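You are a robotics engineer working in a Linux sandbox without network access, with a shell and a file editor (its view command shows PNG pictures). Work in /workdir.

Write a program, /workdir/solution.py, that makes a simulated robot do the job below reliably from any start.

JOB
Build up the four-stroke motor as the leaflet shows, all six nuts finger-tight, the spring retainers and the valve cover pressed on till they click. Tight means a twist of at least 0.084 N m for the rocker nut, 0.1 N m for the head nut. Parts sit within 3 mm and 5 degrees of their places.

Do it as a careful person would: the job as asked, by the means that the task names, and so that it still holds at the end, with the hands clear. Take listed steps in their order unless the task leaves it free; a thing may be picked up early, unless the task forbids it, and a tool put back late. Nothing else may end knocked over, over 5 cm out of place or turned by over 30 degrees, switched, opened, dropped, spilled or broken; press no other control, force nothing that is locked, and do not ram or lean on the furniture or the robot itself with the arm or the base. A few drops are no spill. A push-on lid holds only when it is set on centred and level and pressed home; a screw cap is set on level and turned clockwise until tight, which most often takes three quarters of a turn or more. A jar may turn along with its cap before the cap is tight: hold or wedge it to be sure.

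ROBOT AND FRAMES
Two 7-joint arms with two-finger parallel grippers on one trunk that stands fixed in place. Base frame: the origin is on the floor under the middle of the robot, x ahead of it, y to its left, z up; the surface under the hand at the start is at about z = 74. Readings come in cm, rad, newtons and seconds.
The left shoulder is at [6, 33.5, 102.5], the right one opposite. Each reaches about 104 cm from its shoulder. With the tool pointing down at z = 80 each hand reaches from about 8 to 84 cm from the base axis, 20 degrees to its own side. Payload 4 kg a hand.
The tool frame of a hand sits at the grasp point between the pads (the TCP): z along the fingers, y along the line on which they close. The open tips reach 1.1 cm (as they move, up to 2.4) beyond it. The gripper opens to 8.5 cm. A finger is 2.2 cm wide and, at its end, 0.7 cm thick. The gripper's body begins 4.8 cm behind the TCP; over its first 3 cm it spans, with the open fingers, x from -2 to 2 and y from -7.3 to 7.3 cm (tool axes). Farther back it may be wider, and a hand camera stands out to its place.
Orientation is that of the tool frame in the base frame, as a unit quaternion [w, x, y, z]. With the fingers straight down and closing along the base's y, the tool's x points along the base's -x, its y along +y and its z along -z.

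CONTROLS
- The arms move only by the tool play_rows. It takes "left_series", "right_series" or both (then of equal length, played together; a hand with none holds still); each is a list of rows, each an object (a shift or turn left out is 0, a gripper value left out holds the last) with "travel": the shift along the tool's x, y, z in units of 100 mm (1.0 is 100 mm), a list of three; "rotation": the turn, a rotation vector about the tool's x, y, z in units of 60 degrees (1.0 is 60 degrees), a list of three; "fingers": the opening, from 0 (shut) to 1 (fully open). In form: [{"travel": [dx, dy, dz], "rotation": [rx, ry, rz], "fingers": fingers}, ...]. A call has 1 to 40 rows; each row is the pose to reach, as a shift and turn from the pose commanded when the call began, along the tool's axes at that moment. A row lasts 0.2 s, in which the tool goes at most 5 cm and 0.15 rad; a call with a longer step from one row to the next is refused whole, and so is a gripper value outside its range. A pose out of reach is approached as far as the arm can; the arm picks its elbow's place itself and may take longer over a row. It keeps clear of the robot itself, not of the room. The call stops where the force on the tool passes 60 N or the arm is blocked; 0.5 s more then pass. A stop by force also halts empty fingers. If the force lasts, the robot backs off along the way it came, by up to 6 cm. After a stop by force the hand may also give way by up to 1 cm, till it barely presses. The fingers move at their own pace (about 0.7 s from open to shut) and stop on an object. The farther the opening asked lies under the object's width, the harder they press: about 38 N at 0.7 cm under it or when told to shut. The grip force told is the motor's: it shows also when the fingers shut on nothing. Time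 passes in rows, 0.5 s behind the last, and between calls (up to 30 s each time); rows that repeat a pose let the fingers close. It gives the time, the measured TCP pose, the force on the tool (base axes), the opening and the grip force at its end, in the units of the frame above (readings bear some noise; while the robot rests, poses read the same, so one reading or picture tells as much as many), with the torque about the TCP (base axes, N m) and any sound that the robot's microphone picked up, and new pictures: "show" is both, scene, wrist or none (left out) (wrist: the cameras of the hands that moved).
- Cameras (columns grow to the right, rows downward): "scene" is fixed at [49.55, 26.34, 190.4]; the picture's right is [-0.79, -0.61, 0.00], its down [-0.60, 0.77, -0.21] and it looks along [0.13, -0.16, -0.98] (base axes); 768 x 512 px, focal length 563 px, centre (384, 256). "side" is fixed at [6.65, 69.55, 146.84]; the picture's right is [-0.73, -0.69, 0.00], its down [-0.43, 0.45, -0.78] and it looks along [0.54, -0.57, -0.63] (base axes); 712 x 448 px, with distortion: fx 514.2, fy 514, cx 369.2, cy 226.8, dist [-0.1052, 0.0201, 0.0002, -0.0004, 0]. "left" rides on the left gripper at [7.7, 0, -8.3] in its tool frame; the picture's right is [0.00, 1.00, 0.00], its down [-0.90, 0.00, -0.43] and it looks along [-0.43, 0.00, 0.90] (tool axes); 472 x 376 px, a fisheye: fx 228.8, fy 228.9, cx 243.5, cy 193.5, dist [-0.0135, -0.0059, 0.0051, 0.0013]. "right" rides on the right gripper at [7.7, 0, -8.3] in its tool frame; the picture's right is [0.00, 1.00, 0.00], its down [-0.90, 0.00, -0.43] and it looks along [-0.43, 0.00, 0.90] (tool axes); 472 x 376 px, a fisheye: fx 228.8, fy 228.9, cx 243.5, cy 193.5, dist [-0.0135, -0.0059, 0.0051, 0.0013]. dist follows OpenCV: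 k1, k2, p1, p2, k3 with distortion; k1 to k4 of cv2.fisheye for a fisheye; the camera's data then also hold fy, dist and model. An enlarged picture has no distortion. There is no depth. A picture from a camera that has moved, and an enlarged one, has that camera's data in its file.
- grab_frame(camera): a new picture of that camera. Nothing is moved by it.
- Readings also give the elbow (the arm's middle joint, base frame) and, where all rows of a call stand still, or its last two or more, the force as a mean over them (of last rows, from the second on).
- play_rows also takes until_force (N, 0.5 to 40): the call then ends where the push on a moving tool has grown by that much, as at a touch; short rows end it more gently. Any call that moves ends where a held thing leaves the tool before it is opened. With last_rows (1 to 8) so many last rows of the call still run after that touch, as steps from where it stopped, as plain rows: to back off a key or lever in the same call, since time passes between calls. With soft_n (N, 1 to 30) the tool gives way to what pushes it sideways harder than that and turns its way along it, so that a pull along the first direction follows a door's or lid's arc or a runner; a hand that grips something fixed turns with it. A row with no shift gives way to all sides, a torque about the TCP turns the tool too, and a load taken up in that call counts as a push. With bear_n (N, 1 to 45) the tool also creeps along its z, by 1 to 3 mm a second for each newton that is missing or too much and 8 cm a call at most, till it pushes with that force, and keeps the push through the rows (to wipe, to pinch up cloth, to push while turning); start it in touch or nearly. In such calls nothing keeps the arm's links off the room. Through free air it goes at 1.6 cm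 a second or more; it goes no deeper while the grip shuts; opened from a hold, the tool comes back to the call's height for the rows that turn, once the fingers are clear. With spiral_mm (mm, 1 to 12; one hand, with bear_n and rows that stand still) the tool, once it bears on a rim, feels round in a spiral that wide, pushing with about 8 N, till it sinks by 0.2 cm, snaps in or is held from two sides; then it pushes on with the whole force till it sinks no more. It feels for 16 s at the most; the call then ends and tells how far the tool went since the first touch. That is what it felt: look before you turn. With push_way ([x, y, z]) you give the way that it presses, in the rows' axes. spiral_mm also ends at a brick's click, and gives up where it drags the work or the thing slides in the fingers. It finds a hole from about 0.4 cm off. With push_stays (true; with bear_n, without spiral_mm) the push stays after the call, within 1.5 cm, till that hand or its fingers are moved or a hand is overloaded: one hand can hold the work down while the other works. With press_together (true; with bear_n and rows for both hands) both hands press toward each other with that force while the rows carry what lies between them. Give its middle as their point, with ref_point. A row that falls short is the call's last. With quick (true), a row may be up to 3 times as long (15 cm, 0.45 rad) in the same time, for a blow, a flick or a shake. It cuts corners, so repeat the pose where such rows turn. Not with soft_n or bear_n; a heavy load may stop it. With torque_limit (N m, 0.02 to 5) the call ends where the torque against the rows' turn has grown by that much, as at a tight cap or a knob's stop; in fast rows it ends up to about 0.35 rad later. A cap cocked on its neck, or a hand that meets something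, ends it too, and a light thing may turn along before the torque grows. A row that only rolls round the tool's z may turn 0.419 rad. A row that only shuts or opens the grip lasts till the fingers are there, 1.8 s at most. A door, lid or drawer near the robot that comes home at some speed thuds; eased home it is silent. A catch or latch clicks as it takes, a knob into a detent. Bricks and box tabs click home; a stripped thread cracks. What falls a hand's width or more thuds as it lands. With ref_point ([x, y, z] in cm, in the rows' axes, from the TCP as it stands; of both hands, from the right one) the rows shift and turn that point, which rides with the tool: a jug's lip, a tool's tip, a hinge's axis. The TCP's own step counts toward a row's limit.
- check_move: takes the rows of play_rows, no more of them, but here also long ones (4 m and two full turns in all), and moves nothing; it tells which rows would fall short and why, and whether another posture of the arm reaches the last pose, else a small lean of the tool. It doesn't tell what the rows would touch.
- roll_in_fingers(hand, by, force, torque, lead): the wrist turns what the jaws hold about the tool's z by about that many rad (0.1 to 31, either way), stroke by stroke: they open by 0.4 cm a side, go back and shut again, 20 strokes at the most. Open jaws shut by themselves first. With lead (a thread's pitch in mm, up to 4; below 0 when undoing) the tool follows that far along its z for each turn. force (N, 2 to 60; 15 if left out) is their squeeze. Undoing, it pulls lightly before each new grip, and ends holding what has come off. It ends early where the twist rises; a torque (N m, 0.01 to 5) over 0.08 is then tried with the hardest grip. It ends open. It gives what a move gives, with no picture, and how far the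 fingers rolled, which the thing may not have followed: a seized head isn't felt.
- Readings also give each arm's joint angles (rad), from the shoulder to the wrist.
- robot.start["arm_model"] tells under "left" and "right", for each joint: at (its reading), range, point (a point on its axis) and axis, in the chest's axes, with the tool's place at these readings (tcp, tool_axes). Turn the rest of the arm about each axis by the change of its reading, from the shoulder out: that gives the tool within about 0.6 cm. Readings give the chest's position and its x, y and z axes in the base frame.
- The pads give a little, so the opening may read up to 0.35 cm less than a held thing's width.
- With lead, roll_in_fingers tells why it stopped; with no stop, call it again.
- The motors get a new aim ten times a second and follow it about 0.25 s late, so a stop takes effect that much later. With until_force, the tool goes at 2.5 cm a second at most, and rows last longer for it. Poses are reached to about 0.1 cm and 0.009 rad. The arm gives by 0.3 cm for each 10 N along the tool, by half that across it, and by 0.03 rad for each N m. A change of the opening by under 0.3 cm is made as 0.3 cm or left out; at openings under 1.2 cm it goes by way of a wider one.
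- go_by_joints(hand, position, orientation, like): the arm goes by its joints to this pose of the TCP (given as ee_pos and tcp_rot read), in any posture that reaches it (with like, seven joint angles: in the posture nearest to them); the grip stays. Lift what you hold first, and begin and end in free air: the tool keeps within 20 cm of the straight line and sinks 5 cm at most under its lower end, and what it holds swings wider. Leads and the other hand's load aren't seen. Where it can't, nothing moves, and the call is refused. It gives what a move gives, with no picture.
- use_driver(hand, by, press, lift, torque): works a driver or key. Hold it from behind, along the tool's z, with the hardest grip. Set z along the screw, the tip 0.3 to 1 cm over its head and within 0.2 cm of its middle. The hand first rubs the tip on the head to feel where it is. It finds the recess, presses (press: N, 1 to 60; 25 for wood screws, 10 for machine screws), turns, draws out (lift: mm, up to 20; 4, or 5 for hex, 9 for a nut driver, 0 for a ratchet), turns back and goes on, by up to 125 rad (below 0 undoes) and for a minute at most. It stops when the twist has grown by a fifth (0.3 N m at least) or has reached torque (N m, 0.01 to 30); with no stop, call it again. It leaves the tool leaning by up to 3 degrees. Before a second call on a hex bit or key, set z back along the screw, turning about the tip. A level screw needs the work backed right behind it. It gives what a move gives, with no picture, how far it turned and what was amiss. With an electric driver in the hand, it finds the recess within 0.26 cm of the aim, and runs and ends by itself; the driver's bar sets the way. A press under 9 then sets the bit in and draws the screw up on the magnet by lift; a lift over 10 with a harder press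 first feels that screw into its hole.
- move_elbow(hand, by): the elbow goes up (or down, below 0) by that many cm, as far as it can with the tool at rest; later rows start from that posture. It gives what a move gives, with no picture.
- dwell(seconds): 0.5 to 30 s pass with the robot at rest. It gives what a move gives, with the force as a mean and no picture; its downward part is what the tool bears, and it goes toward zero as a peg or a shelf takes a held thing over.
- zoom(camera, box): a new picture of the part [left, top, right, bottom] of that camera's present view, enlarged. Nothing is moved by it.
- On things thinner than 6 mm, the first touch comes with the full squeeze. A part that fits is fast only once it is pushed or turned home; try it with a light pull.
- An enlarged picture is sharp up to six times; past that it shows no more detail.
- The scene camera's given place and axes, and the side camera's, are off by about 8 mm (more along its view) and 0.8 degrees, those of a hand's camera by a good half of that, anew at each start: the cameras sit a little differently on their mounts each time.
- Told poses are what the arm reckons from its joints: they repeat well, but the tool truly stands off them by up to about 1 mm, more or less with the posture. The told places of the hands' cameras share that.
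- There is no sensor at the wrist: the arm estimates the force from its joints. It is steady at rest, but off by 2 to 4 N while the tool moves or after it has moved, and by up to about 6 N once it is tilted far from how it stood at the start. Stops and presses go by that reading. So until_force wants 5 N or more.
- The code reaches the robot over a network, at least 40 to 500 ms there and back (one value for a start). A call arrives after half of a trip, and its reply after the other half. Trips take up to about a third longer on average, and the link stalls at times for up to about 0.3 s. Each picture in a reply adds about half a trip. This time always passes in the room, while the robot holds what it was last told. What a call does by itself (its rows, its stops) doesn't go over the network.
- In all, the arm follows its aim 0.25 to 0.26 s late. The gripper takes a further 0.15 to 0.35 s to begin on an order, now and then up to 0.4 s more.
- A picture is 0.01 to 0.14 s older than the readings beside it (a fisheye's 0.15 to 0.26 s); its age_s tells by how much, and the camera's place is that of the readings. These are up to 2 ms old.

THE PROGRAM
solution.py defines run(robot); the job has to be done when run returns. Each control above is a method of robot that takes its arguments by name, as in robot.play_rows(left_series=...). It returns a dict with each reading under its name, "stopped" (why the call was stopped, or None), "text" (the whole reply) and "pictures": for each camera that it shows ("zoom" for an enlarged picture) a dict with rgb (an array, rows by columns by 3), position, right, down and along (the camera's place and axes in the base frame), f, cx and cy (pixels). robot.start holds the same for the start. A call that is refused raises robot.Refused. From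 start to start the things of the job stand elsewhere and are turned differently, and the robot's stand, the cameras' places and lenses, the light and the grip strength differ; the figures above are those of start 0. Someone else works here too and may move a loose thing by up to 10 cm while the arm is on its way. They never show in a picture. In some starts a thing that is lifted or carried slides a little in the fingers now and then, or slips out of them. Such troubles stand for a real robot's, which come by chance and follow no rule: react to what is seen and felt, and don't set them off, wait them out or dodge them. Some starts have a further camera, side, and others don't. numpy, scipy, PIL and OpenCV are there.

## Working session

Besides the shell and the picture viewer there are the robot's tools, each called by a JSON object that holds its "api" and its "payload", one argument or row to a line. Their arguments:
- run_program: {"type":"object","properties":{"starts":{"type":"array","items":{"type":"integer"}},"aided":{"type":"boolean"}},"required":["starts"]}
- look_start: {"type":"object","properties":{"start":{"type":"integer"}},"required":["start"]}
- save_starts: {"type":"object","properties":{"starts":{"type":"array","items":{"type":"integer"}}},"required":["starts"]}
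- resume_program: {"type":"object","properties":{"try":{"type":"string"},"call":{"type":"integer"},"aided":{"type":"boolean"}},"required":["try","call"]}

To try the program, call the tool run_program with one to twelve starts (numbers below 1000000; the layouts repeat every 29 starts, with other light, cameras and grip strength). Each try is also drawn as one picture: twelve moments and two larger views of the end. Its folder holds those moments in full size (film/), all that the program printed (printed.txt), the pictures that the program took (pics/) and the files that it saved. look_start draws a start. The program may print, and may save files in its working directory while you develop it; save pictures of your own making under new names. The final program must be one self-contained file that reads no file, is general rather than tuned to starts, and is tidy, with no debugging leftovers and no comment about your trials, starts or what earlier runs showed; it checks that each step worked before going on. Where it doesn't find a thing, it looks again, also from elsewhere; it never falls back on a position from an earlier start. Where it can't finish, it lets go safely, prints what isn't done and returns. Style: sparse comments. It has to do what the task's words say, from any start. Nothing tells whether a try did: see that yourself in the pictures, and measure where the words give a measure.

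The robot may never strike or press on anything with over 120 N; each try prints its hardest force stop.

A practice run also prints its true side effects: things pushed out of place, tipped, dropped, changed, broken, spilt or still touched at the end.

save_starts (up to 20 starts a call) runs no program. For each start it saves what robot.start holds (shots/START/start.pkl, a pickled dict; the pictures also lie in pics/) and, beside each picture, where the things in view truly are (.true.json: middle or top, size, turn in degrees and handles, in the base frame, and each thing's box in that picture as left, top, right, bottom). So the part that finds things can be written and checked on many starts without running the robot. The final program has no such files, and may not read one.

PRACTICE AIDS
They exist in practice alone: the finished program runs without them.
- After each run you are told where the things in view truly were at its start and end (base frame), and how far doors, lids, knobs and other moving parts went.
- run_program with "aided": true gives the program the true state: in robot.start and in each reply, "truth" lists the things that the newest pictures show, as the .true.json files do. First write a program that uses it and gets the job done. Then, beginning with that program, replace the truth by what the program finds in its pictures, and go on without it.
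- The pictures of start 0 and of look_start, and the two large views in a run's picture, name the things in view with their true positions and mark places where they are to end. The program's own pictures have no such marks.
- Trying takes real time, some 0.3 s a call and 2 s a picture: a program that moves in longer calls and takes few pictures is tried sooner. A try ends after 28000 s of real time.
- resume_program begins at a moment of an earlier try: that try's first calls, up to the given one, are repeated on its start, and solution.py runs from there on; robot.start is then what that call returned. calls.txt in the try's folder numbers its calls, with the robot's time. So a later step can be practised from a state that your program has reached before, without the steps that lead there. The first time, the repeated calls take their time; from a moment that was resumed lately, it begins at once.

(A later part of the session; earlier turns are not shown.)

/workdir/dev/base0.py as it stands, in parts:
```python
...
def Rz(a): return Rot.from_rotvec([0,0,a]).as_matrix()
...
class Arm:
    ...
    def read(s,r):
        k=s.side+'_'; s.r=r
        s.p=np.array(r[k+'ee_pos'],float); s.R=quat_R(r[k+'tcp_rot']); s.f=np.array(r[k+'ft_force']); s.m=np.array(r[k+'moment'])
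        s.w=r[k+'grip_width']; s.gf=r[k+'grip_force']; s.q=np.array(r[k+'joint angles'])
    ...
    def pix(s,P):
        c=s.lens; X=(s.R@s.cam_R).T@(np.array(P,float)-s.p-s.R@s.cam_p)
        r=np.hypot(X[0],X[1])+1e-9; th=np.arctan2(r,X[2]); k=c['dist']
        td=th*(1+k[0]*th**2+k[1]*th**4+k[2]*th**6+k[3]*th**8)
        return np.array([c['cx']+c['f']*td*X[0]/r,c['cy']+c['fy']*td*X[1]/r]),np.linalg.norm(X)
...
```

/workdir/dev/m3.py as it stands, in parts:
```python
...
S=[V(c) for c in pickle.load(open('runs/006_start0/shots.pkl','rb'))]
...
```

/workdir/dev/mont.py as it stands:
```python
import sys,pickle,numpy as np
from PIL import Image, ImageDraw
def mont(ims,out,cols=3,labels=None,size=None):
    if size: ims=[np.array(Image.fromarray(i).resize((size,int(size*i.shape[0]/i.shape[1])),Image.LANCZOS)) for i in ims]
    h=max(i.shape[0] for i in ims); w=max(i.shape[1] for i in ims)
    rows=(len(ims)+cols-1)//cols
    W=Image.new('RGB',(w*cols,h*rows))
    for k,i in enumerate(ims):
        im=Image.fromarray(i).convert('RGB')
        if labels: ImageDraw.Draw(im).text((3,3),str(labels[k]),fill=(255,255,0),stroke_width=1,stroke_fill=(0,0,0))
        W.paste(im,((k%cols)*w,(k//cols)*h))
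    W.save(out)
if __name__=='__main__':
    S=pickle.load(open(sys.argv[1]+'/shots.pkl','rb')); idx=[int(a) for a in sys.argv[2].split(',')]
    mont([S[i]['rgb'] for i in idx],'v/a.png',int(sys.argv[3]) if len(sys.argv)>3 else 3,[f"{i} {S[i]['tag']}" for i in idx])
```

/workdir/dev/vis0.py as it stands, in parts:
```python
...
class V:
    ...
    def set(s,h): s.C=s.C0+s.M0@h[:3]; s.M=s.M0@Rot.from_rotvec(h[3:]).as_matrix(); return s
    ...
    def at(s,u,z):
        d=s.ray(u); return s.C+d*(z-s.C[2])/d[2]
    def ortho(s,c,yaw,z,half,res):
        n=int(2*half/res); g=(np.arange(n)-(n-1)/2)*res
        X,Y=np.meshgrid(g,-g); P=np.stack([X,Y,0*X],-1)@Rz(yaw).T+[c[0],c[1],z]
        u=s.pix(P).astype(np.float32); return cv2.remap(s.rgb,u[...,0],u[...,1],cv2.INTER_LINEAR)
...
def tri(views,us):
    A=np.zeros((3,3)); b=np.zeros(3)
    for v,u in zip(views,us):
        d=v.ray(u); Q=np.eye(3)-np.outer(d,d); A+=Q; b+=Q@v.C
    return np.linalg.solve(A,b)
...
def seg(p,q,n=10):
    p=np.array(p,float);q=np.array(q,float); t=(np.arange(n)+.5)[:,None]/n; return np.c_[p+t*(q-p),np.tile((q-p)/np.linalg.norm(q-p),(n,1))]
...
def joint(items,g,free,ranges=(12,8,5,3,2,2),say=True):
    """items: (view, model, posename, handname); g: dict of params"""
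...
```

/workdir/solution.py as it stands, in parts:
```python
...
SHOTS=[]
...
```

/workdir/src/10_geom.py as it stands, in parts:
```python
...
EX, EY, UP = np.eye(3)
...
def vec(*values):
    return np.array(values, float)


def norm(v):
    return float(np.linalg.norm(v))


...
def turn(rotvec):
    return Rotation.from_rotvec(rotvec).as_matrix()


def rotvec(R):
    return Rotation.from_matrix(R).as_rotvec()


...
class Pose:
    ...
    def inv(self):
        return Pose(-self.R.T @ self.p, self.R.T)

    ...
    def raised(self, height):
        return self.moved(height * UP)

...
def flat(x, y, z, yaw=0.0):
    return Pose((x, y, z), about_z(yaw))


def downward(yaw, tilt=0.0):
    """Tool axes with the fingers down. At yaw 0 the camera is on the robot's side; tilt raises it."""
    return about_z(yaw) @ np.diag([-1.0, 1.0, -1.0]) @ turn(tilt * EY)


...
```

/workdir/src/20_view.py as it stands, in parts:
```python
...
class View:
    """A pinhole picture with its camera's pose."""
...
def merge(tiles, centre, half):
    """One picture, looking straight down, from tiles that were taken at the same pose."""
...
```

View /workdir/v/a.png

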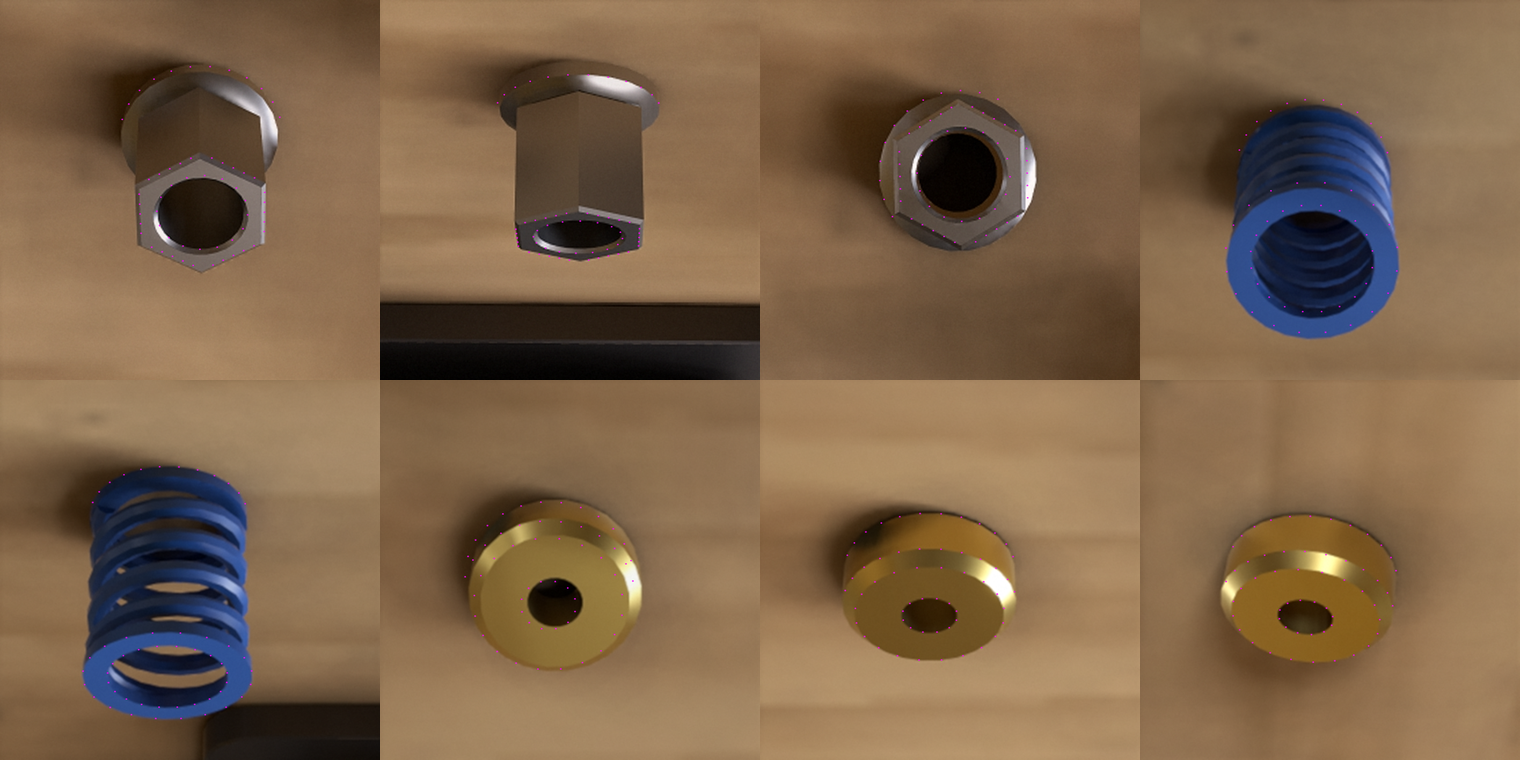

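```bash
cd /workdir && cat > dev/m9.py <<'E'
import sys; sys.path.insert(0,'dev')
from m3 import *
g=pickle.load(open('v/g5.pkl','rb'))
hR=np.array([g['R%d'%i] for i in range(6)])
def grid(v,c,yaw,z,half,res):
    im=v.set(hR).ortho(c,yaw,z,half,res); im=(255*(im/255.)**.5).astype(np.uint8); n=len(im)
    for k in np.arange(-int(half),int(half)+1):
        i=int(round(k/res+(n-1)/2))
        if 0<=i<n: im[i,::3]=(0,255,255); im[::3,i]=(0,255,255)
    return im
def side(v,c,yaw,off,half,res):
    n=int(2*half/res); a=(np.arange(n)-(n-1)/2)*res; A,B=np.meshgrid(a,-a)
    P=np.stack([0*A+off,A,B],-1)@Rz(yaw).T+c; u=v.set(hR).pix(P).astype(np.float32); im=cv2.remap(v.rgb,u[...,0],u[...,1],cv2.INTER_LINEAR); im=(255*(im/255.)**.5).astype(np.uint8)
    for k in np.arange(-int(half),int(half)+1):
        i=int(round(k/res+(n-1)/2))
        if 0<=i<n: im[i,::3]=(0,255,255); im[::3,i]=(0,255,255)
    return im
y=np.radians(33); c=np.array([68.3,-5.7,74])
o=[grid(S[49],c,y,74.2,3.6,.015),grid(S[50],c,y,74.2,3.6,.015)]
for i in (48,49,50): print(Rz(y).T@(S[i].C-c))
o+=[side(S[48],c,y,-.85 if (Rz(y).T@(S[48].C-c))[0]<0 else .85,3.6,.015),side(S[50],c,y,-.85 if (Rz(y).T@(S[50].C-c))[0]<0 else .85,3.6,.015)]
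def rn(g,eye):
    r=g['af']/2/np.cos(np.pi/6); E=[]
    h=g['af']/2
    a=(np.arange(16)+.5)*2*np.pi/16
    def ring(x,r): return np.c_[x+0*a,r*np.cos(a),h+r*np.sin(a),0*a,-np.sin(a),np.cos(a)]
    for s in (1,-1):
        E+=[seg([g['x0']+.1,s*r/2,2*h],[g['x1']-.1,s*r/2,2*h],6)]
        if s*eye[1]>-3: E+=[seg([g['x0']+.1,s*r,h],[g['x1']-.1,s*r,h],6)]
    E+=[seg([x,-r/2,2*h],[x,r/2,2*h],5) for x in (g['x0'],g['x1'])]
    d=eye[1:]-[0,h]; d/=np.linalg.norm(d)
    for s in (1,-1):
        e=g['sr']*s*np.array([-d[1],d[0]]); E+=[seg([g['x2']+.1,e[0],h+e[1]],[g['x0']-.3,e[0],h+e[1]],6)]
    if eye[0]<-2: E+=[ring(g['x2'],g['sr']),ring(g['x2'],g['br'])]
    if eye[0]>2: E+=[ring(g['x1'],g['br2'])]
    return np.vstack(E)
c0=tri([S[i].set(hR) for i in (43,44,45,46,47)],[(270,265),(250,275),(220,225),(236,236),(236,236)]); print(c0)
a=S[43].at((215,178),74.65); b=S[43].at((345,320),74.65); print(a,b)
yy=np.arctan2(*(b-a)[1::-1]); c=(a+b)/2
g.update(Kx=c[0],Ky=c[1],Kz=74,Ka=yy,af=1.3,x0=0.05,x1=.95,x2=-.95,sr=.55,br=.33,br2=.35)
it=[(S[i],rn,'K','R') for i in (43,44,45,46,47)]
joint(it,g,'Kx Ky Ka'.split(),ranges=(25,15,8,5))
o+=joint(it,g,'Kx Ky Kz Ka af x0 x2 sr br br2'.split(),ranges=(10,8,5,3,2))[:4]
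mont(o,'v/a.png',4,size=420)
E
python3 dev/m9.py
```

```text
[-4.762 14.039 15.52 ]
[-1.064  5.922 19.57 ]
[ 4.195  9.284 17.976]
[ 40.343 -11.016  74.508]
[ 39.231 -11.326  74.65 ] [40.892 -9.895 74.65 ]
median res 1.1964310941212029 243
{'Kx': 40.086, 'Ky': -10.836, 'Ka': 0.578}
median res 0.3333324000916154 201
{'Kx': 40.023, 'Ky': -10.875, 'Kz': 73.995, 'Ka': 0.574, 'af': 1.308, 'x0': 0.0254, 'x2': -0.872, 'sr': 0.552, 'br': 0.325, 'br2': 0.327}
```

View /workdir/v/a.png

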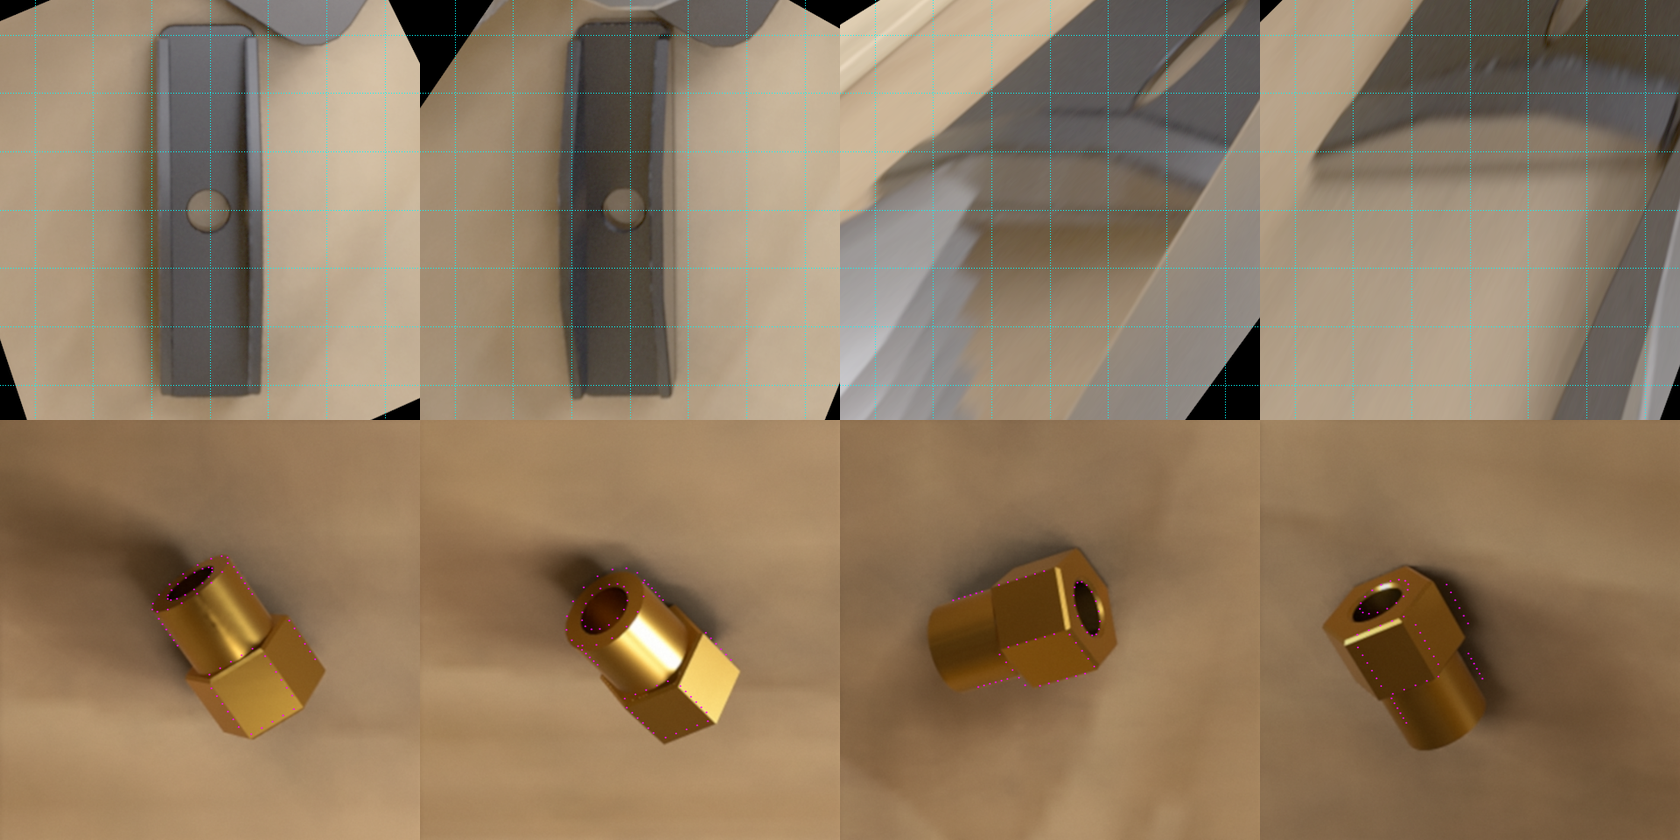

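```bash
cd /workdir
cat > dev/sv.py <<'E'
import sys,pickle,glob; sys.path.insert(0,'/workdir/dev'); sys.path.insert(0,'/workdir')
from mont import mont
import numpy as np
G={}
for f in sorted(glob.glob('/workdir/src/*.py')): exec(compile(open(f).read(),f,'exec'),G)
globals().update({k:v for k,v in G.items() if not k.startswith('__')})
np.set_printoptions(precision=2,suppress=True,linewidth=200)
def view(c):
    M=np.array([c['right'],c['down'],c['along']],float).T; u,_,vt=np.linalg.svd(M)
    return View(c['rgb'],Pose(c['position'],u@vt),c['f'],np.array([c['cx'],c['cy']])-.5,Pose(c['p'],c['R']),c['w'])
def stations(n):
    S=pickle.load(open(glob.glob(f'/workdir/runs/00[789]_start{n}/shots.pkl')[0],'rb')); out=[]; S=[c for c in S if c['tag']!='fingers']
    for i in range(0,len(S),4):
        c=np.array([float(a) for a in S[i]['tag'].split()[1:]]+[74.]); out.append(merge([view(s) for s in S[i:i+4]],c,22))
    return out
if __name__=='__main__':
    V=stations(int(sys.argv[1])); print([(v.rgb.shape,v.pose.p,round(v.f)) for v in V])
    mont([V[i].rgb for i in (3,2,6,7,0,1,5,4)],'v/a.png',4,size=480)
E
python3 dev/sv.py 3
```

```text
[((694, 694, 3), array([ 51.76,  41.96, 114.27]), 636), ((695, 695, 3), array([ 51.73,  13.98, 114.23]), 636), ((782, 782, 3), array([ 74.47,  13.97, 114.76]), 725), ((783, 783, 3), array([ 74.45,  41.96, 114.76]), 726), ((701, 701, 3), array([ 51.64, -41.92, 114.26]), 642), ((696, 696, 3), array([ 51.62, -13.9 , 114.3 ]), 638), ((784, 784, 3), array([ 74.41, -13.95, 114.72]), 726), ((784, 784, 3), array([ 74.38, -37.95, 114.73]), 726)]
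```

View /workdir/v/a.png

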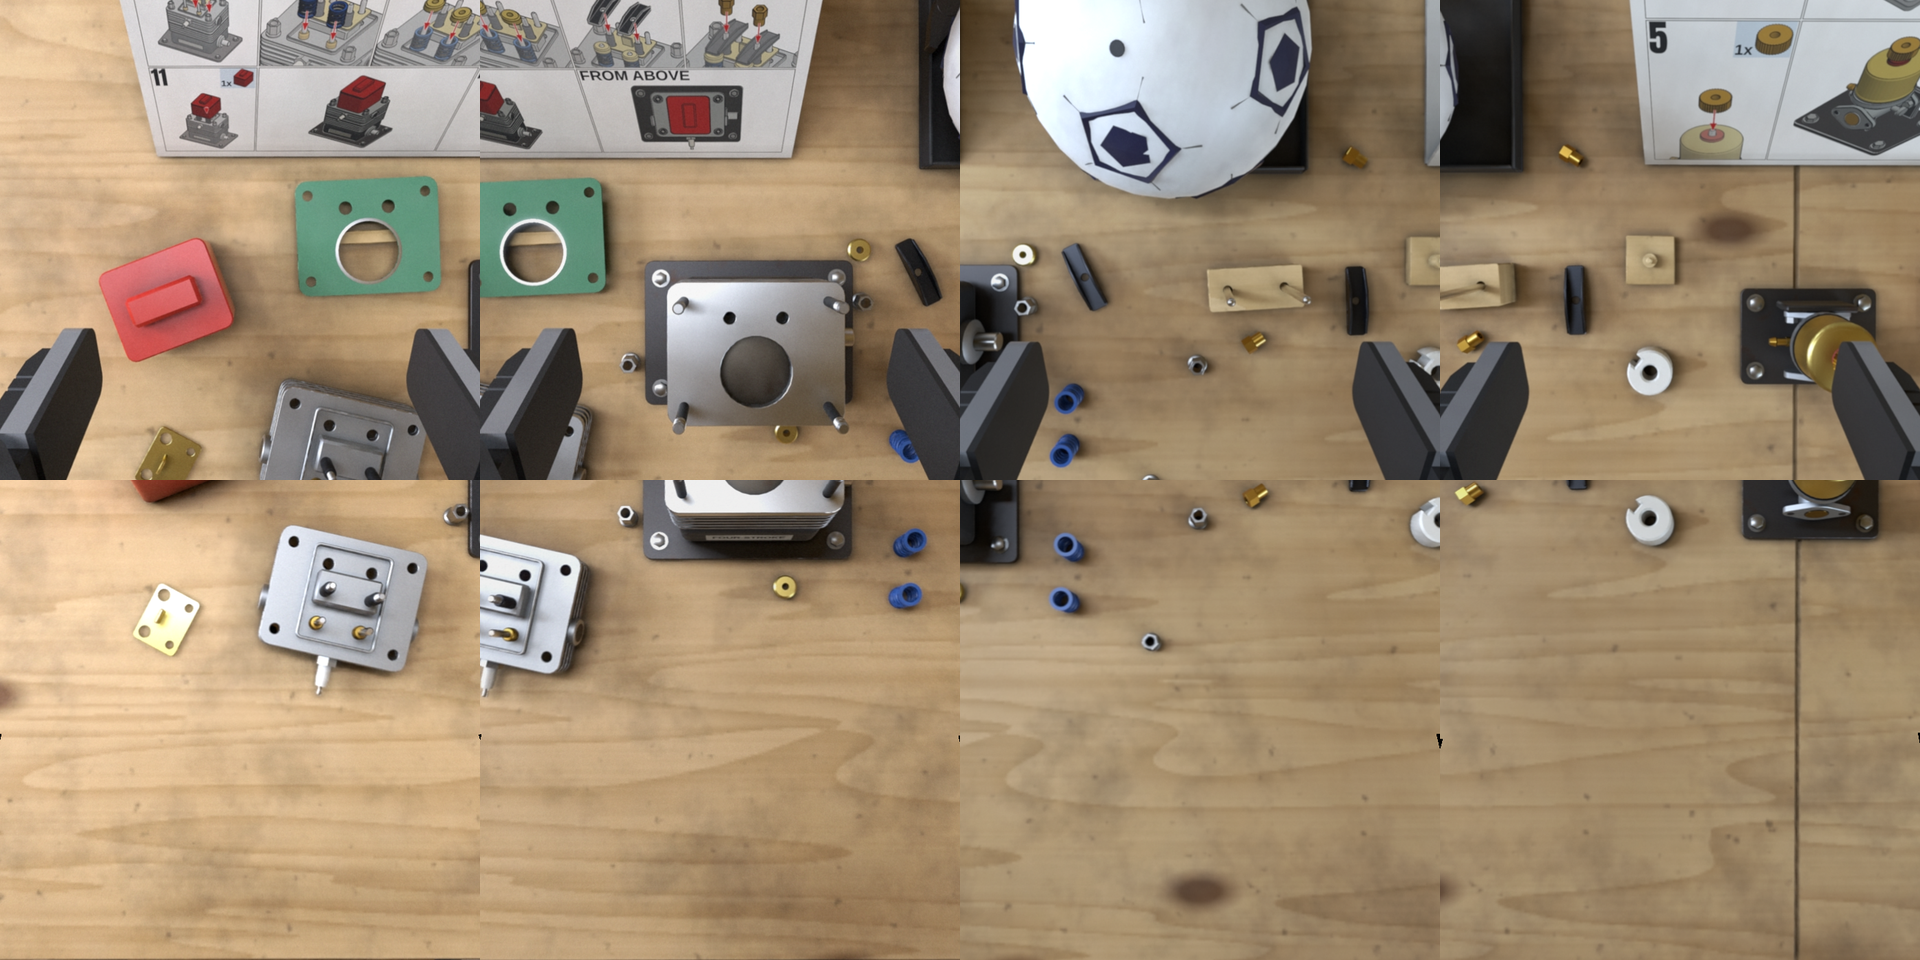

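```bash
cd /workdir && python3 - <<'E'
import pickle,numpy as np
for n in (0,1,2,5,11,17,23):
    s=pickle.load(open(f'shots/{n}/start.pkl','rb'))
    if n==0: print(list(s.keys())); print(s['arm_model']['left'].keys() if isinstance(s['arm_model']['left'],dict) else type(s['arm_model']['left'])); print(s['arm_model']['left'])
    print(n,s['chest position'],s['chest axes'][0],s['left_ee_pos'],s['right_ee_pos'],list(s['pictures']))
E
```

```text
['stopped', 'text', 'time_s', 'left_ee_pos', 'left_tcp_rot', 'left_ft_force', 'left_moment', 'left_grip_width', 'left_grip_force', 'left_joint angles', 'left_elbow', 'right_ee_pos', 'right_tcp_rot', 'right_ft_force', 'right_moment', 'right_grip_width', 'right_grip_force', 'right_joint angles', 'right_elbow', 'chest position', 'chest axes', 'pictures', 'arm_model']
dict_keys(['at', 'range', 'point', 'axis', 'slides', 'tcp', 'tool_axes'])
{'at': [-0.00611, 0.28955, -0.6154, 1.37602, 0.16546, 1.52681, 2.54434], 'range': [[-3.05433, 3.05433], [-2.19911, 2.19911], [-3.05433, 3.05433], [0.03491, 2.53073], [-3.05433, 3.05433], [-2.04204, 2.04204], [-3.05433, 3.05433]], 'point': [[6.0, 33.0, -12.84], [6.0, 33.54, 0.0], [12.0, 34.21, 20.16], [17.66, 33.72, 40.43], [34.53, 21.5, 39.63], [43.28, 15.54, 39.17], [43.28, 15.52, 22.43]], 'axis': [[0.0, 0.0, -1.0], [-0.006, 1.0, 0.0], [0.2856, 0.0017, 0.9584], [0.5483, 0.8199, -0.1648], [0.8264, -0.5614, -0.0433], [0.5619, 0.8272, -0.0002], [0.0004, -0.0005, -1.0]], 'slides': [False, False, False, False, False, False, False], 'tcp': [43.28, 15.51, 8.22], 'tool_axes': [[-1.0, -0.0006, -0.0004], [-0.0006, 1.0, -0.0005], [0.0004, -0.0005, -1.0]]}
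0 [-0.0, 0.01, 102.49] [1.0, 0.0, 0.0] [43.27, 15.53, 110.69] [51.17, -18.22, 104.78] ['scene', 'right', 'left', 'side']
1 [-0.01, 0.02, 102.5] [1.0, 0.0, 0.0] [45.06, 8.74, 110.73] [47.35, -41.13, 105.83] ['scene', 'right', 'left', 'side']
2 [-0.0, -0.01, 102.46] [1.0, -0.0002, 0.0] [41.59, 19.66, 111.88] [43.15, -15.84, 112.07] ['scene', 'right', 'left', 'side']
5 [0.01, 0.02, 102.46] [1.0, -0.0002, 0.0] [45.14, 8.53, 104.48] [44.55, -31.12, 107.7] ['scene', 'right', 'left', 'side']
11 [-0.02, -0.0, 102.48] [1.0, -0.0002, 0.0] [39.77, 22.98, 113.08] [45.19, -8.7, 107.26] ['scene', 'right', 'left', 'side']
17 [-0.01, 0.0, 102.47] [1.0, -0.0002, 0.0] [41.73, 19.28, 111.26] [43.51, -15.02, 114.42] ['scene', 'right', 'left', 'side']
23 [0.01, -0.01, 102.49] [1.0, -0.0002, 0.0] [47.3, 26.79, 108.54] [44.98, -9.35, 111.73] ['scene', 'right', 'left', 'side']
```

```bash
cd /workdir && cat > src/30_arm.py <<'E'
# ---------------------------------------------------------------- one arm

def camera_pose(picture):
    axes = np.array([picture["right"], picture["down"], picture["along"]], float).T
    return Pose(picture["position"], turn(rotvec(axes)))


def between(a, b, stride=4.5, swing=0.14):
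    """Poses that lead from a to b, a row apart."""
    spin = rotvec(a.R.T @ b.R)
    n = int(max(1, np.ceil(norm(b.p - a.p) / stride), np.ceil(norm(spin) / swing)))
    return [Pose(a.p + (b.p - a.p) * i / n, a.R @ turn(spin * i / n)) for i in range(1, n + 1)]


class Arm:
    def __init__(self, robot, side):
        self.robot, self.side = robot, side
        self.sign = 1 if side == "left" else -1
        self.shoulder = np.array(robot.start["chest position"]) + robot.start["arm_model"][side]["point"][1]
        self.note(robot.start)
        self.lens = robot.start["pictures"][side]
        self.mount = self.pose.inv() @ camera_pose(self.lens)
        self.mount_error = Pose()

    def note(self, reply, aim=None):
        def reading(name):
            return np.array(reply[f"{self.side}_{name}"], float)

        self.pose = Pose(reading("ee_pos"), Rotation.from_quat(np.roll(reading("tcp_rot"), -1)).as_matrix())
        self.force, self.joints = reading("ft_force"), reading("joint angles")
        self.width, self.squeeze = float(reading("grip_width")), float(reading("grip_force"))
        self.text, self.stopped = reply["text"], reply["stopped"]
        self.arrived = (aim is not None and not self.stopped and norm(aim.p - self.pose.p) < 0.3
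                        and norm(rotvec(aim.R.T @ self.pose.R)) < 0.025)
        self.aim = aim if self.arrived else self.pose

    def rows(self, path, width=None):
        steps = [self.aim.inv() @ pose for pose in path]
        grip = {} if width is None else {"fingers": float(np.clip(width / 8.5, 0, 1))}
        return [{"travel": (s.p / 10).tolist(), "rotation": (rotvec(s.R) * 3 / np.pi).tolist(), **grip} for s in steps]

    def play(self, path, width=None, **options):
        reply = self.robot.play_rows(**{f"{self.side}_series": self.rows(path, width)}, **options)
        self.note(reply, None if "bear_n" in options else path[-1])

    def fingers(self, width):
        self.play([self.aim], width)

    def pixel(self, points):
        """Where points show in the hand camera's wide picture."""
        local = (self.pose @ self.mount @ self.mount_error).inv()(points)
        side = np.linalg.norm(local[:, :2], axis=1) + 1e-9
        angle = np.arctan2(side, local[:, 2])
        bent = angle * np.polyval([*self.lens["dist"][::-1], 1], angle ** 2)
        return local[:, :2] * (bent / side)[:, None] * (self.lens["f"], self.lens["fy"]) + (self.lens["cx"], self.lens["cy"])

    def zoom(self, points):
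        """An enlarged picture that takes in these points."""
        pixels, size = self.pixel(np.array(points, float)), vec(*self.lens["rgb"].shape[1::-1])
        low = np.clip(np.floor(pixels.min(axis=0)), 0, size - 24)
        high = np.clip(np.ceil(pixels.max(axis=0)), low + 24, size)
        picture = self.robot.zoom(camera=self.side, box=[int(v) for v in (*low, *high)])["pictures"]["zoom"]
        return View(picture["rgb"], camera_pose(picture) @ self.mount_error, picture["f"],
                    (picture["cx"] - 0.5, picture["cy"] - 0.5), self.pose, self.width)

    def look(self, centre, radius):
        axes = (self.pose @ self.mount).R.T[:2]
        return self.zoom(centre + radius * np.vstack([axes, -axes]))


E
cat > dev/xb.py <<'E'
import time, pickle
np.set_printoptions(precision=3,suppress=True,linewidth=200)
_log=open('log.txt','w'); SHOTS=[]
def log(*a): print(*a,file=_log,flush=True)
def snap(v,tag):
    SHOTS.append(dict(rgb=v.rgb,tag=tag,position=v.pose.p,right=v.pose.R[:,0],down=v.pose.R[:,1],along=v.pose.R[:,2],f=v.f,cx=v.centre[0]+.5,cy=v.centre[1]+.5,p=v.tool.p,R=v.tool.R,w=v.width)); log('shot',len(SHOTS)-1,tag)
def dump(): pickle.dump(SHOTS,open('shots.pkl','wb'))
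def extra(t):
    return ' | '.join(l for l in t.split('\n') if l and not any(l.startswith(k) for k in ('left_','right_','chest','left joints','right joints')))
def st(a,tag=''): log(tag,a.side[0],'p',a.pose.p,'f',a.force,'w',a.width,a.squeeze,'q7 %.2f'%a.joints[6],a.stopped,'' if a.arrived else 'NA',extra(a.text))
def mv(a,pose,w=None,tag='',stride=4.5,swing=.14,hold=1,**kw):
    path=between(a.aim,pose,stride,swing)+[pose]*hold
    for i in range(0,len(path),40): a.play(path[i:i+40],w,**kw)
    st(a,tag)
def tool(x,y,z,yaw,tilt=0): return Pose((x,y,z),downward(np.radians(yaw),np.radians(tilt)))
def side(robot,P,rad,tag,cam='side'):
    c=robot.start['pictures'].get(cam) or side.c[cam]; X=camera_pose(c).inv()(P); u=c['f']*X[:2]/X[2]+(c['cx'],c['cy']); h=c['f']*rad/X[2]
    p=dict(robot.zoom(camera=cam,box=[int(u[0]-h),int(u[1]-h),int(u[0]+h),int(u[1]+h)])['pictures']['zoom']); p['tag']=tag; SHOTS.append(p)
def prime(robot):
    for cam in ('left','right','side','scene'):
        if cam not in robot.start['pictures']:
            try: robot.start['pictures'][cam]=robot.grab_frame(camera=cam)['pictures'][cam]
            except Exception as e: pass
    if 'arm_model' not in robot.start: robot.start['arm_model']={s:{'point':[0,[6,33.54*k,0]]} for s,k in (('left',1),('right',-1))}
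E
cat > dev/e5.py <<'E'
def run(robot):
    L=Arm(robot,'left')
    try:
        mv(L,tool(46,36,95,90),0); mv(L,tool(40,36,77.5,90),0)
        mv(L,tool(40,36,75.5,90),tag='touch shut',stride=.1,until_force=5); L.note(robot.dwell(seconds=.6)); st(L)
        mv(L,tool(40,36,77.0,90),5.0); mv(L,tool(40,36,75.0,90),tag='touch 5',stride=.1,until_force=5); L.note(robot.dwell(seconds=.6)); st(L)
        snap(L.look(L.pose.p,5),'touch5')
        mv(L,tool(40,36,77.0,90),8.5); mv(L,tool(40,36,74.2,90),tag='touch 8.5',stride=.1,until_force=5); L.note(robot.dwell(seconds=.6)); st(L)
        mv(L,tool(45,36,92,90))
        G=flat(69.7,30.0,75.8,np.radians(-77)); c=G((0,3.15,0)); yaw=-77+180
        tip=1.85
        mv(L,tool(c[0],c[1],84,yaw),4.8); snap(L.look(G.p,8),'gasket')
        mv(L,tool(c[0],c[1],75.8-.5+tip,yaw),stride=1,until_force=8); snap(L.look(G.p,7),'around')
        L.fingers(3.5); st(L,'grip'); snap(L.look(G.p,7),'gripped')
        mv(L,L.aim.raised(6),stride=1); snap(L.look(G.p+6*UP,7),'lifted'); side(robot,G.p+6*UP,9,'lifted')
    finally: dump()
E
cat src/10_geom.py src/20_view.py src/30_arm.py dev/xb.py dev/e5.py > solution.py
```

```text
(no output)
```

{"api": "run_program", "payload": {
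  "starts": [0]
}}

```text
start 0: the program ran to its end; ended at 33 s after 21 calls; force stops 0; side effects: te gasket is still touched; picture: runs/008_start0/film.png
truly, at the start (base frame, cm): head gasket middle [69.7, 30.0, 75.7], turned -77.0 degrees; cylinder head middle [51.6, 23.4, 77.7], turned 83.0 degrees; guide plate middle [55.1, 46.3, 74.8], turned -82.0 degrees; push rod middle [71.9, -12.5, 80.1], turned -82.0 degrees; blue valve spring middle [71.9, 16.7, 75.2], turned 153.0 degrees; rocker arm middle [85.6, -32.7, 74.6], turned 66.0 degrees; push rod middle [72.5, -17.4, 80.1], turned -82.0 degrees; blue valve spring middle [50.5, -3.0, 75.2], turned -116.0 degrees; rocker arm middle [68.3, -5.7, 74.6], turned 33.0 degrees; head nut middle [48.4, 9.9, 74.8], turned -88.0 degrees; head nut middle [69.5, -31.4, 74.8], turned -179.0 degrees; head nut middle [56.2, -14.4, 74.8], turned -137.0 degrees; head nut middle [65.5, -27.4, 74.8], turned -33.0 degrees; spring retainer middle [59.9, -4.7, 74.4], turned -122.0 degrees; spring retainer middle [43.6, -25.6, 74.4], turned 135.0 degrees; rocker nut middle [70.2, 3.5, 74.6], turned 12.0 degrees
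truly, at the end (base frame, cm): head gasket middle [69.7, 30.0, 81.7], turned -78.0 degrees; cylinder head middle [51.6, 23.4, 77.7], turned 83.0 degrees; guide plate middle [55.1, 46.3, 74.8], turned -82.0 degrees; push rod middle [71.9, -12.5, 80.1], turned -82.0 degrees; blue valve spring middle [71.9, 16.7, 75.2], turned 153.0 degrees; rocker arm middle [85.6, -32.7, 74.6], turned 66.0 degrees; push rod middle [72.5, -17.4, 80.1], turned -82.0 degrees; blue valve spring middle [50.5, -3.0, 75.2], turned -116.0 degrees; rocker arm middle [68.3, -5.7, 74.6], turned 33.0 degrees; head nut middle [48.4, 9.9, 74.8], turned -88.0 degrees; head nut middle [69.5, -31.4, 74.8], turned -179.0 degrees; head nut middle [56.2, -14.4, 74.8], turned -137.0 degrees; head nut middle [65.5, -27.4, 74.8], turned -33.0 degrees; spring retainer middle [59.9, -4.7, 74.4], turned -122.0 degrees; spring retainer middle [43.6, -25.6, 74.4], turned 135.0 degrees; rocker nut middle [70.2, 3.5, 74.6], turned 12.0 degrees
```

```bash
cd /workdir && cut -c1-330 runs/008_start0/log.txt; cat > dev/mt.py <<'E'
import sys,glob; sys.path.insert(0,'/workdir/dev')
from mont import *
d=glob.glob(f'/workdir/runs/{int(sys.argv[1].split(":")[0]):03d}_start{sys.argv[1].split(":")[1] if ":" in sys.argv[1] else "*"}')[0]
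S=pickle.load(open(d+'/shots.pkl','rb')); idx=[int(a) for a in sys.argv[2].split(',')] if len(sys.argv)>2 and sys.argv[2]!='all' else range(len(S))
mont([S[i]['rgb'] for i in idx],'/workdir/v/a.png',int(sys.argv[3]) if len(sys.argv)>3 else 4,[f"{i} {S[i]['tag']}" for i in idx],size=int(sys.argv[4]) if len(sys.argv)>4 else 380)
E
python3 dev/mt.py 8 all 3
```

```text
 l p [46.01 36.02 94.97] f [ 0.4 -0.2  1.8] w 0.0 29.8 q7 1.57 None  time_s: 3.2
 l p [40.   35.93 77.51] f [-0.9  0.4  0.3] w 0.0 30.4 q7 1.47 None  time_s: 5.2
touch shut l p [40.04 35.94 76.39] f [-0.2  1.4  2.1] w 0.0 30.4 q7 1.46 stopped in row 13 (left hand): the force on the tool changed by as much as was asked; the commanded pose now lies on the row's line, as far along as the tool got NA time_s: 8.4 | stopped in row 13 (left hand): the force on the tool changed by as much as was
 l p [40.04 35.95 76.39] f [-0.4  1.3  2.2] w 0.0 29.9 q7 1.46 None NA time_s: 9.5
 l p [39.96 36.06 77.  ] f [0.8 0.7 0.3] w 5.04 0.1 q7 1.47 None  time_s: 10.5
touch 5 l p [40.   36.03 76.11] f [ 0.7 -1.5  3. ] w 5.04 0.1 q7 1.46 stopped in row 11 (left hand): the force on the tool changed by as much as was asked; the commanded pose now lies on the row's line, as far along as the tool got NA time_s: 13.4 | stopped in row 11 (left hand): the force on the tool changed by as much as was a
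 l p [40.   36.04 76.11] f [ 0.8 -1.5  2.7] w 5.04 0.0 q7 1.46 None NA time_s: 14.6
shot 0 touch5
 l p [39.97 35.97 76.98] f [ 0.9 -0.1 -0.2] w 8.52 0.1 q7 1.46 None  time_s: 15.7
touch 8.5 l p [39.94 35.97 75.08] f [1.9 0.5 2.3] w 8.52 0.1 q7 1.45 stopped in row 22 (left hand): the force on the tool changed by as much as was asked; the commanded pose now lies on the row's line, as far along as the tool got NA time_s: 20.6 | stopped in row 22 (left hand): the force on the tool changed by as much as was as
 l p [39.96 35.96 75.08] f [2.2 0.6 2.2] w 8.52 0.2 q7 1.45 None NA time_s: 21.8
 l p [45.08 36.03 91.97] f [-1.1  0.1 -0.4] w 8.52 0.0 q7 1.54 None  time_s: 23.3
 l p [72.82 30.72 83.84] f [ 1.3 -0.2 -0.3] w 4.84 0.0 q7 1.26 None  time_s: 25.5
shot 1 gasket
 l p [72.76 30.82 76.99] f [-0.1 -0.1  1.6] w 4.84 0.1 q7 1.25 None  time_s: 29.1
shot 2 around
grip l p [72.78 30.8  77.03] f [ 0.2 -0.2  1.3] w 3.88 16.8 q7 1.25 None  time_s: 30.6
shot 3 gripped
 l p [72.8  30.78 83.06] f [-0.1 -0.8  1.4] w 3.88 17.3 q7 1.26 None  time_s: 32.7
shot 4 lifted
```

View /workdir/v/a.png

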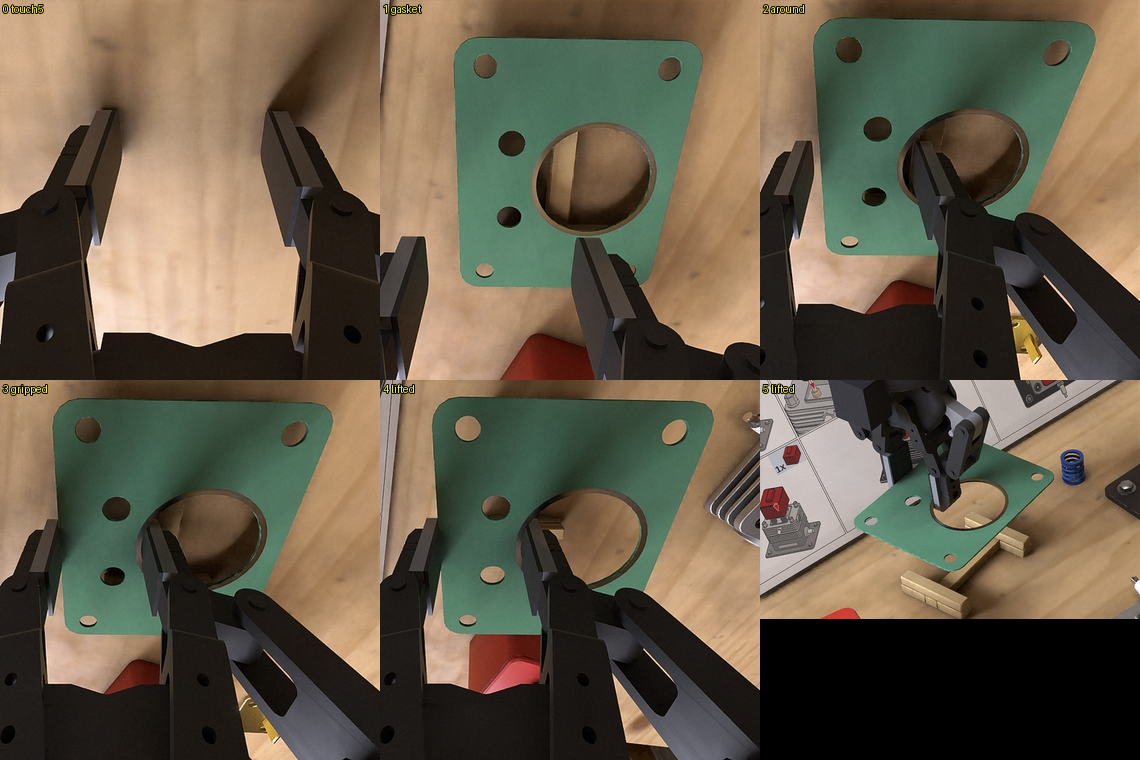

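```bash
cd /workdir
cat runs/008_start0/calls.txt | tail -4 | cut -c1-200
cat >> dev/xb.py <<'E'
class Proxy:
    def __init__(s,robot):
        s._r=robot; s.start=dict(robot.start)
        if 'arm_model' not in s.start:
            s.start=dict(robot.dwell(seconds=.5)); s.start['pictures']={}; prime(s)
    def __getattr__(s,k): return getattr(s._r,k)
E
cat > dev/e6.py <<'E'
def run(robot):
    robot=Proxy(robot); L=Arm(robot,'left')
    B=flat(62.0,6.95,83.2,np.radians(-89.7))
    try:
        G=flat(69.7,30.0,81.8,np.radians(-77.6)); held=L.pose.inv()@G
        mv(L,L.aim.raised(11))
        T=B.raised(.2)@held.inv()
        mv(L,T.raised(6)); snap(L.look(B.p+4*UP,8),'over')
        mv(L,T.raised(4.4),stride=1); snap(L.look(B.p+4*UP,8),'over')
        mv(L,T,stride=.3,until_force=6,tag='down'); snap(L.look(B.p,8),'down')
        L.fingers(4.6); st(L); mv(L,L.aim.raised(10)); snap(L.look(B.p,8),'placed')
        H=flat(51.6,23.4,77,np.radians(83))@Pose((0,1.7,0))
        c=H((0,.35,0))
        mv(L,tool(c[0],c[1],93,83),4.2); snap(L.look(H.p,8),'head')
        mv(L,tool(c[0],c[1],77+.2+2.4,83),stride=1,until_force=8); snap(L.look(H.p,8),'around')
        L.fingers(0); st(L,'grip'); held=L.pose.inv()@H
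        mv(L,L.aim.raised(3),stride=1); L.note(robot.dwell(seconds=.6)); st(L); snap(L.look(H.p+3*UP,8),'lifted')
        mv(L,L.aim.raised(14))
        T=B.raised(3.2)@held.inv()
        mv(L,T.raised(7)); snap(L.look(B.p+9*UP,8),'over'); side(robot,B.p+5*UP,10,'over')
        mv(L,T.raised(4.4),stride=1); snap(L.look(B.p+7*UP,8),'over')
        mv(L,T.raised(-.3),stride=.3,until_force=12,tag='down'); snap(L.look(B.p+3*UP,8),'down'); side(robot,B.p+5*UP,10,'over')
    finally: dump()
E
cat src/10_geom.py src/20_view.py src/30_arm.py dev/xb.py dev/e6.py > solution.py
```

```text
18 30.7 s zoom
19 32.7 s play_rows
20 32.8 s zoom
21 32.9 s zoom
```

{"api": "resume_program", "payload": {
  "try": "runs/008_start0",
  "call": 21
}}

```text
start 0: the program crashed; ended at 33 s after 0 calls; force stops 0; side effects: te gasket is still touched; picture: runs/009_start0/film.png
truly, at the start (base frame, cm): head gasket middle [69.7, 30.0, 75.7], turned -77.0 degrees; cylinder head middle [51.6, 23.4, 77.7], turned 83.0 degrees; guide plate middle [55.1, 46.3, 74.8], turned -82.0 degrees; push rod middle [71.9, -12.5, 80.1], turned -82.0 degrees; blue valve spring middle [71.9, 16.7, 75.2], turned 153.0 degrees; rocker arm middle [85.6, -32.7, 74.6], turned 66.0 degrees; push rod middle [72.5, -17.4, 80.1], turned -82.0 degrees; blue valve spring middle [50.5, -3.0, 75.2], turned -116.0 degrees; rocker arm middle [68.3, -5.7, 74.6], turned 33.0 degrees; head nut middle [48.4, 9.9, 74.8], turned -88.0 degrees; head nut middle [69.5, -31.4, 74.8], turned -179.0 degrees; head nut middle [56.2, -14.4, 74.8], turned -137.0 degrees; head nut middle [65.5, -27.4, 74.8], turned -33.0 degrees; spring retainer middle [59.9, -4.7, 74.4], turned -122.0 degrees; spring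 retainer middle [43.6, -25.6, 74.4], turned 135.0 degrees; rocker nut middle [70.2, 3.5, 74.6], turned 12.0 degrees
truly, at the end (base frame, cm): head gasket middle [69.7, 30.0, 81.7], turned -78.0 degrees; cylinder head middle [51.6, 23.4, 77.7], turned 83.0 degrees; guide plate middle [55.1, 46.3, 74.8], turned -82.0 degrees; push rod middle [71.9, -12.5, 80.1], turned -82.0 degrees; blue valve spring middle [71.9, 16.7, 75.2], turned 153.0 degrees; rocker arm middle [85.6, -32.7, 74.6], turned 66.0 degrees; push rod middle [72.5, -17.4, 80.1], turned -82.0 degrees; blue valve spring middle [50.5, -3.0, 75.2], turned -116.0 degrees; rocker arm middle [68.3, -5.7, 74.6], turned 33.0 degrees; head nut middle [48.4, 9.9, 74.8], turned -88.0 degrees; head nut middle [69.5, -31.4, 74.8], turned -179.0 degrees; head nut middle [56.2, -14.4, 74.8], turned -137.0 degrees; head nut middle [65.5, -27.4, 74.8], turned -33.0 degrees; spring retainer middle [59.9, -4.7, 74.4], turned -122.0 degrees; spring retainer middle [43.6, -25.6, 74.4], turned 135.0 degrees; rocker nut middle [70.2, 3.5, 74.6], turned 12.0 degrees
Traceback (most recent call last):
  File "solution.py", line 312, in run
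    robot=Proxy(robot); L=Arm(robot,'left')
                          ~~~^^^^^^^^^^^^^^
  File "solution.py", line 231, in __init__
    self.lens = robot.start["pictures"][side]
                ~~~~~~~~~~~~~~~~~~~~~~~^^^^^^
KeyError: 'left'
```

```bash
cd /workdir && sed -i "s/        if 'arm_model' not in s.start:/        if s.start.get('time_s',1)>0:/; s/            s.start=dict(robot.dwell(seconds=.5)); s.start\['pictures'\]={}; prime(s)/            s.start.update(robot.dwell(seconds=.5)); s.start['pictures']={}; prime(s)/" dev/xb.py && tail -7 dev/xb.py && cat src/10_geom.py src/20_view.py src/30_arm.py dev/xb.py dev/e6.py > solution.py
```

```text
    if 'arm_model' not in robot.start: robot.start['arm_model']={s:{'point':[0,[6,33.54*k,0]]} for s,k in (('left',1),('right',-1))}
class Proxy:
    def __init__(s,robot):
        s._r=robot; s.start=dict(robot.start)
        if s.start.get('time_s',1)>0:
            s.start.update(robot.dwell(seconds=.5)); s.start['pictures']={}; prime(s)
    def __getattr__(s,k): return getattr(s._r,k)
```

{"api": "resume_program", "payload": {
  "try": "runs/008_start0",
  "call": 21
}}

```text
start 0: the program ran to its end; ended at 69 s after 32 calls; force stops 0; side effects: te head is still touched; picture: runs/010_start0/film.png
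truly, at the start (base frame, cm): head gasket middle [69.7, 30.0, 75.7], turned -77.0 degrees; cylinder head middle [51.6, 23.4, 77.7], turned 83.0 degrees; guide plate middle [55.1, 46.3, 74.8], turned -82.0 degrees; push rod middle [71.9, -12.5, 80.1], turned -82.0 degrees; blue valve spring middle [71.9, 16.7, 75.2], turned 153.0 degrees; rocker arm middle [85.6, -32.7, 74.6], turned 66.0 degrees; push rod middle [72.5, -17.4, 80.1], turned -82.0 degrees; blue valve spring middle [50.5, -3.0, 75.2], turned -116.0 degrees; rocker arm middle [68.3, -5.7, 74.6], turned 33.0 degrees; head nut middle [48.4, 9.9, 74.8], turned -88.0 degrees; head nut middle [69.5, -31.4, 74.8], turned -179.0 degrees; head nut middle [56.2, -14.4, 74.8], turned -137.0 degrees; head nut middle [65.5, -27.4, 74.8], turned -33.0 degrees; spring retainer middle [59.9, -4.7, 74.4], turned -122.0 degrees; spring retainer middle [43.6, -25.6, 74.4], turned 135.0 degrees; rocker nut middle [70.2, 3.5, 74.6], turned 12.0 degrees
truly, at the end (base frame, cm): head gasket middle [62.0, 7.0, 83.3], turned -90.0 degrees; cylinder head middle [58.0, 8.9, 93.2], turned -58.0 degrees; guide plate middle [55.1, 46.3, 74.8], turned -82.0 degrees; push rod middle [71.9, -12.5, 80.1], turned -82.0 degrees; blue valve spring middle [71.9, 16.7, 75.2], turned 153.0 degrees; rocker arm middle [85.6, -32.7, 74.6], turned 66.0 degrees; push rod middle [72.5, -17.4, 80.1], turned -82.0 degrees; blue valve spring middle [50.5, -3.0, 75.2], turned -116.0 degrees; rocker arm middle [68.3, -5.7, 74.6], turned 33.0 degrees; head nut middle [48.4, 9.9, 74.8], turned -88.0 degrees; head nut middle [69.5, -31.4, 74.8], turned -179.0 degrees; head nut middle [56.2, -14.4, 74.8], turned -137.0 degrees; head nut middle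 [65.5, -27.4, 74.8], turned -33.0 degrees; spring retainer middle [59.9, -4.7, 74.4], turned -122.0 degrees; spring retainer middle [43.6, -25.6, 74.4], turned 135.0 degrees; rocker nut middle [40.1, -10.8, 74.6], turned -146.0 degrees
```

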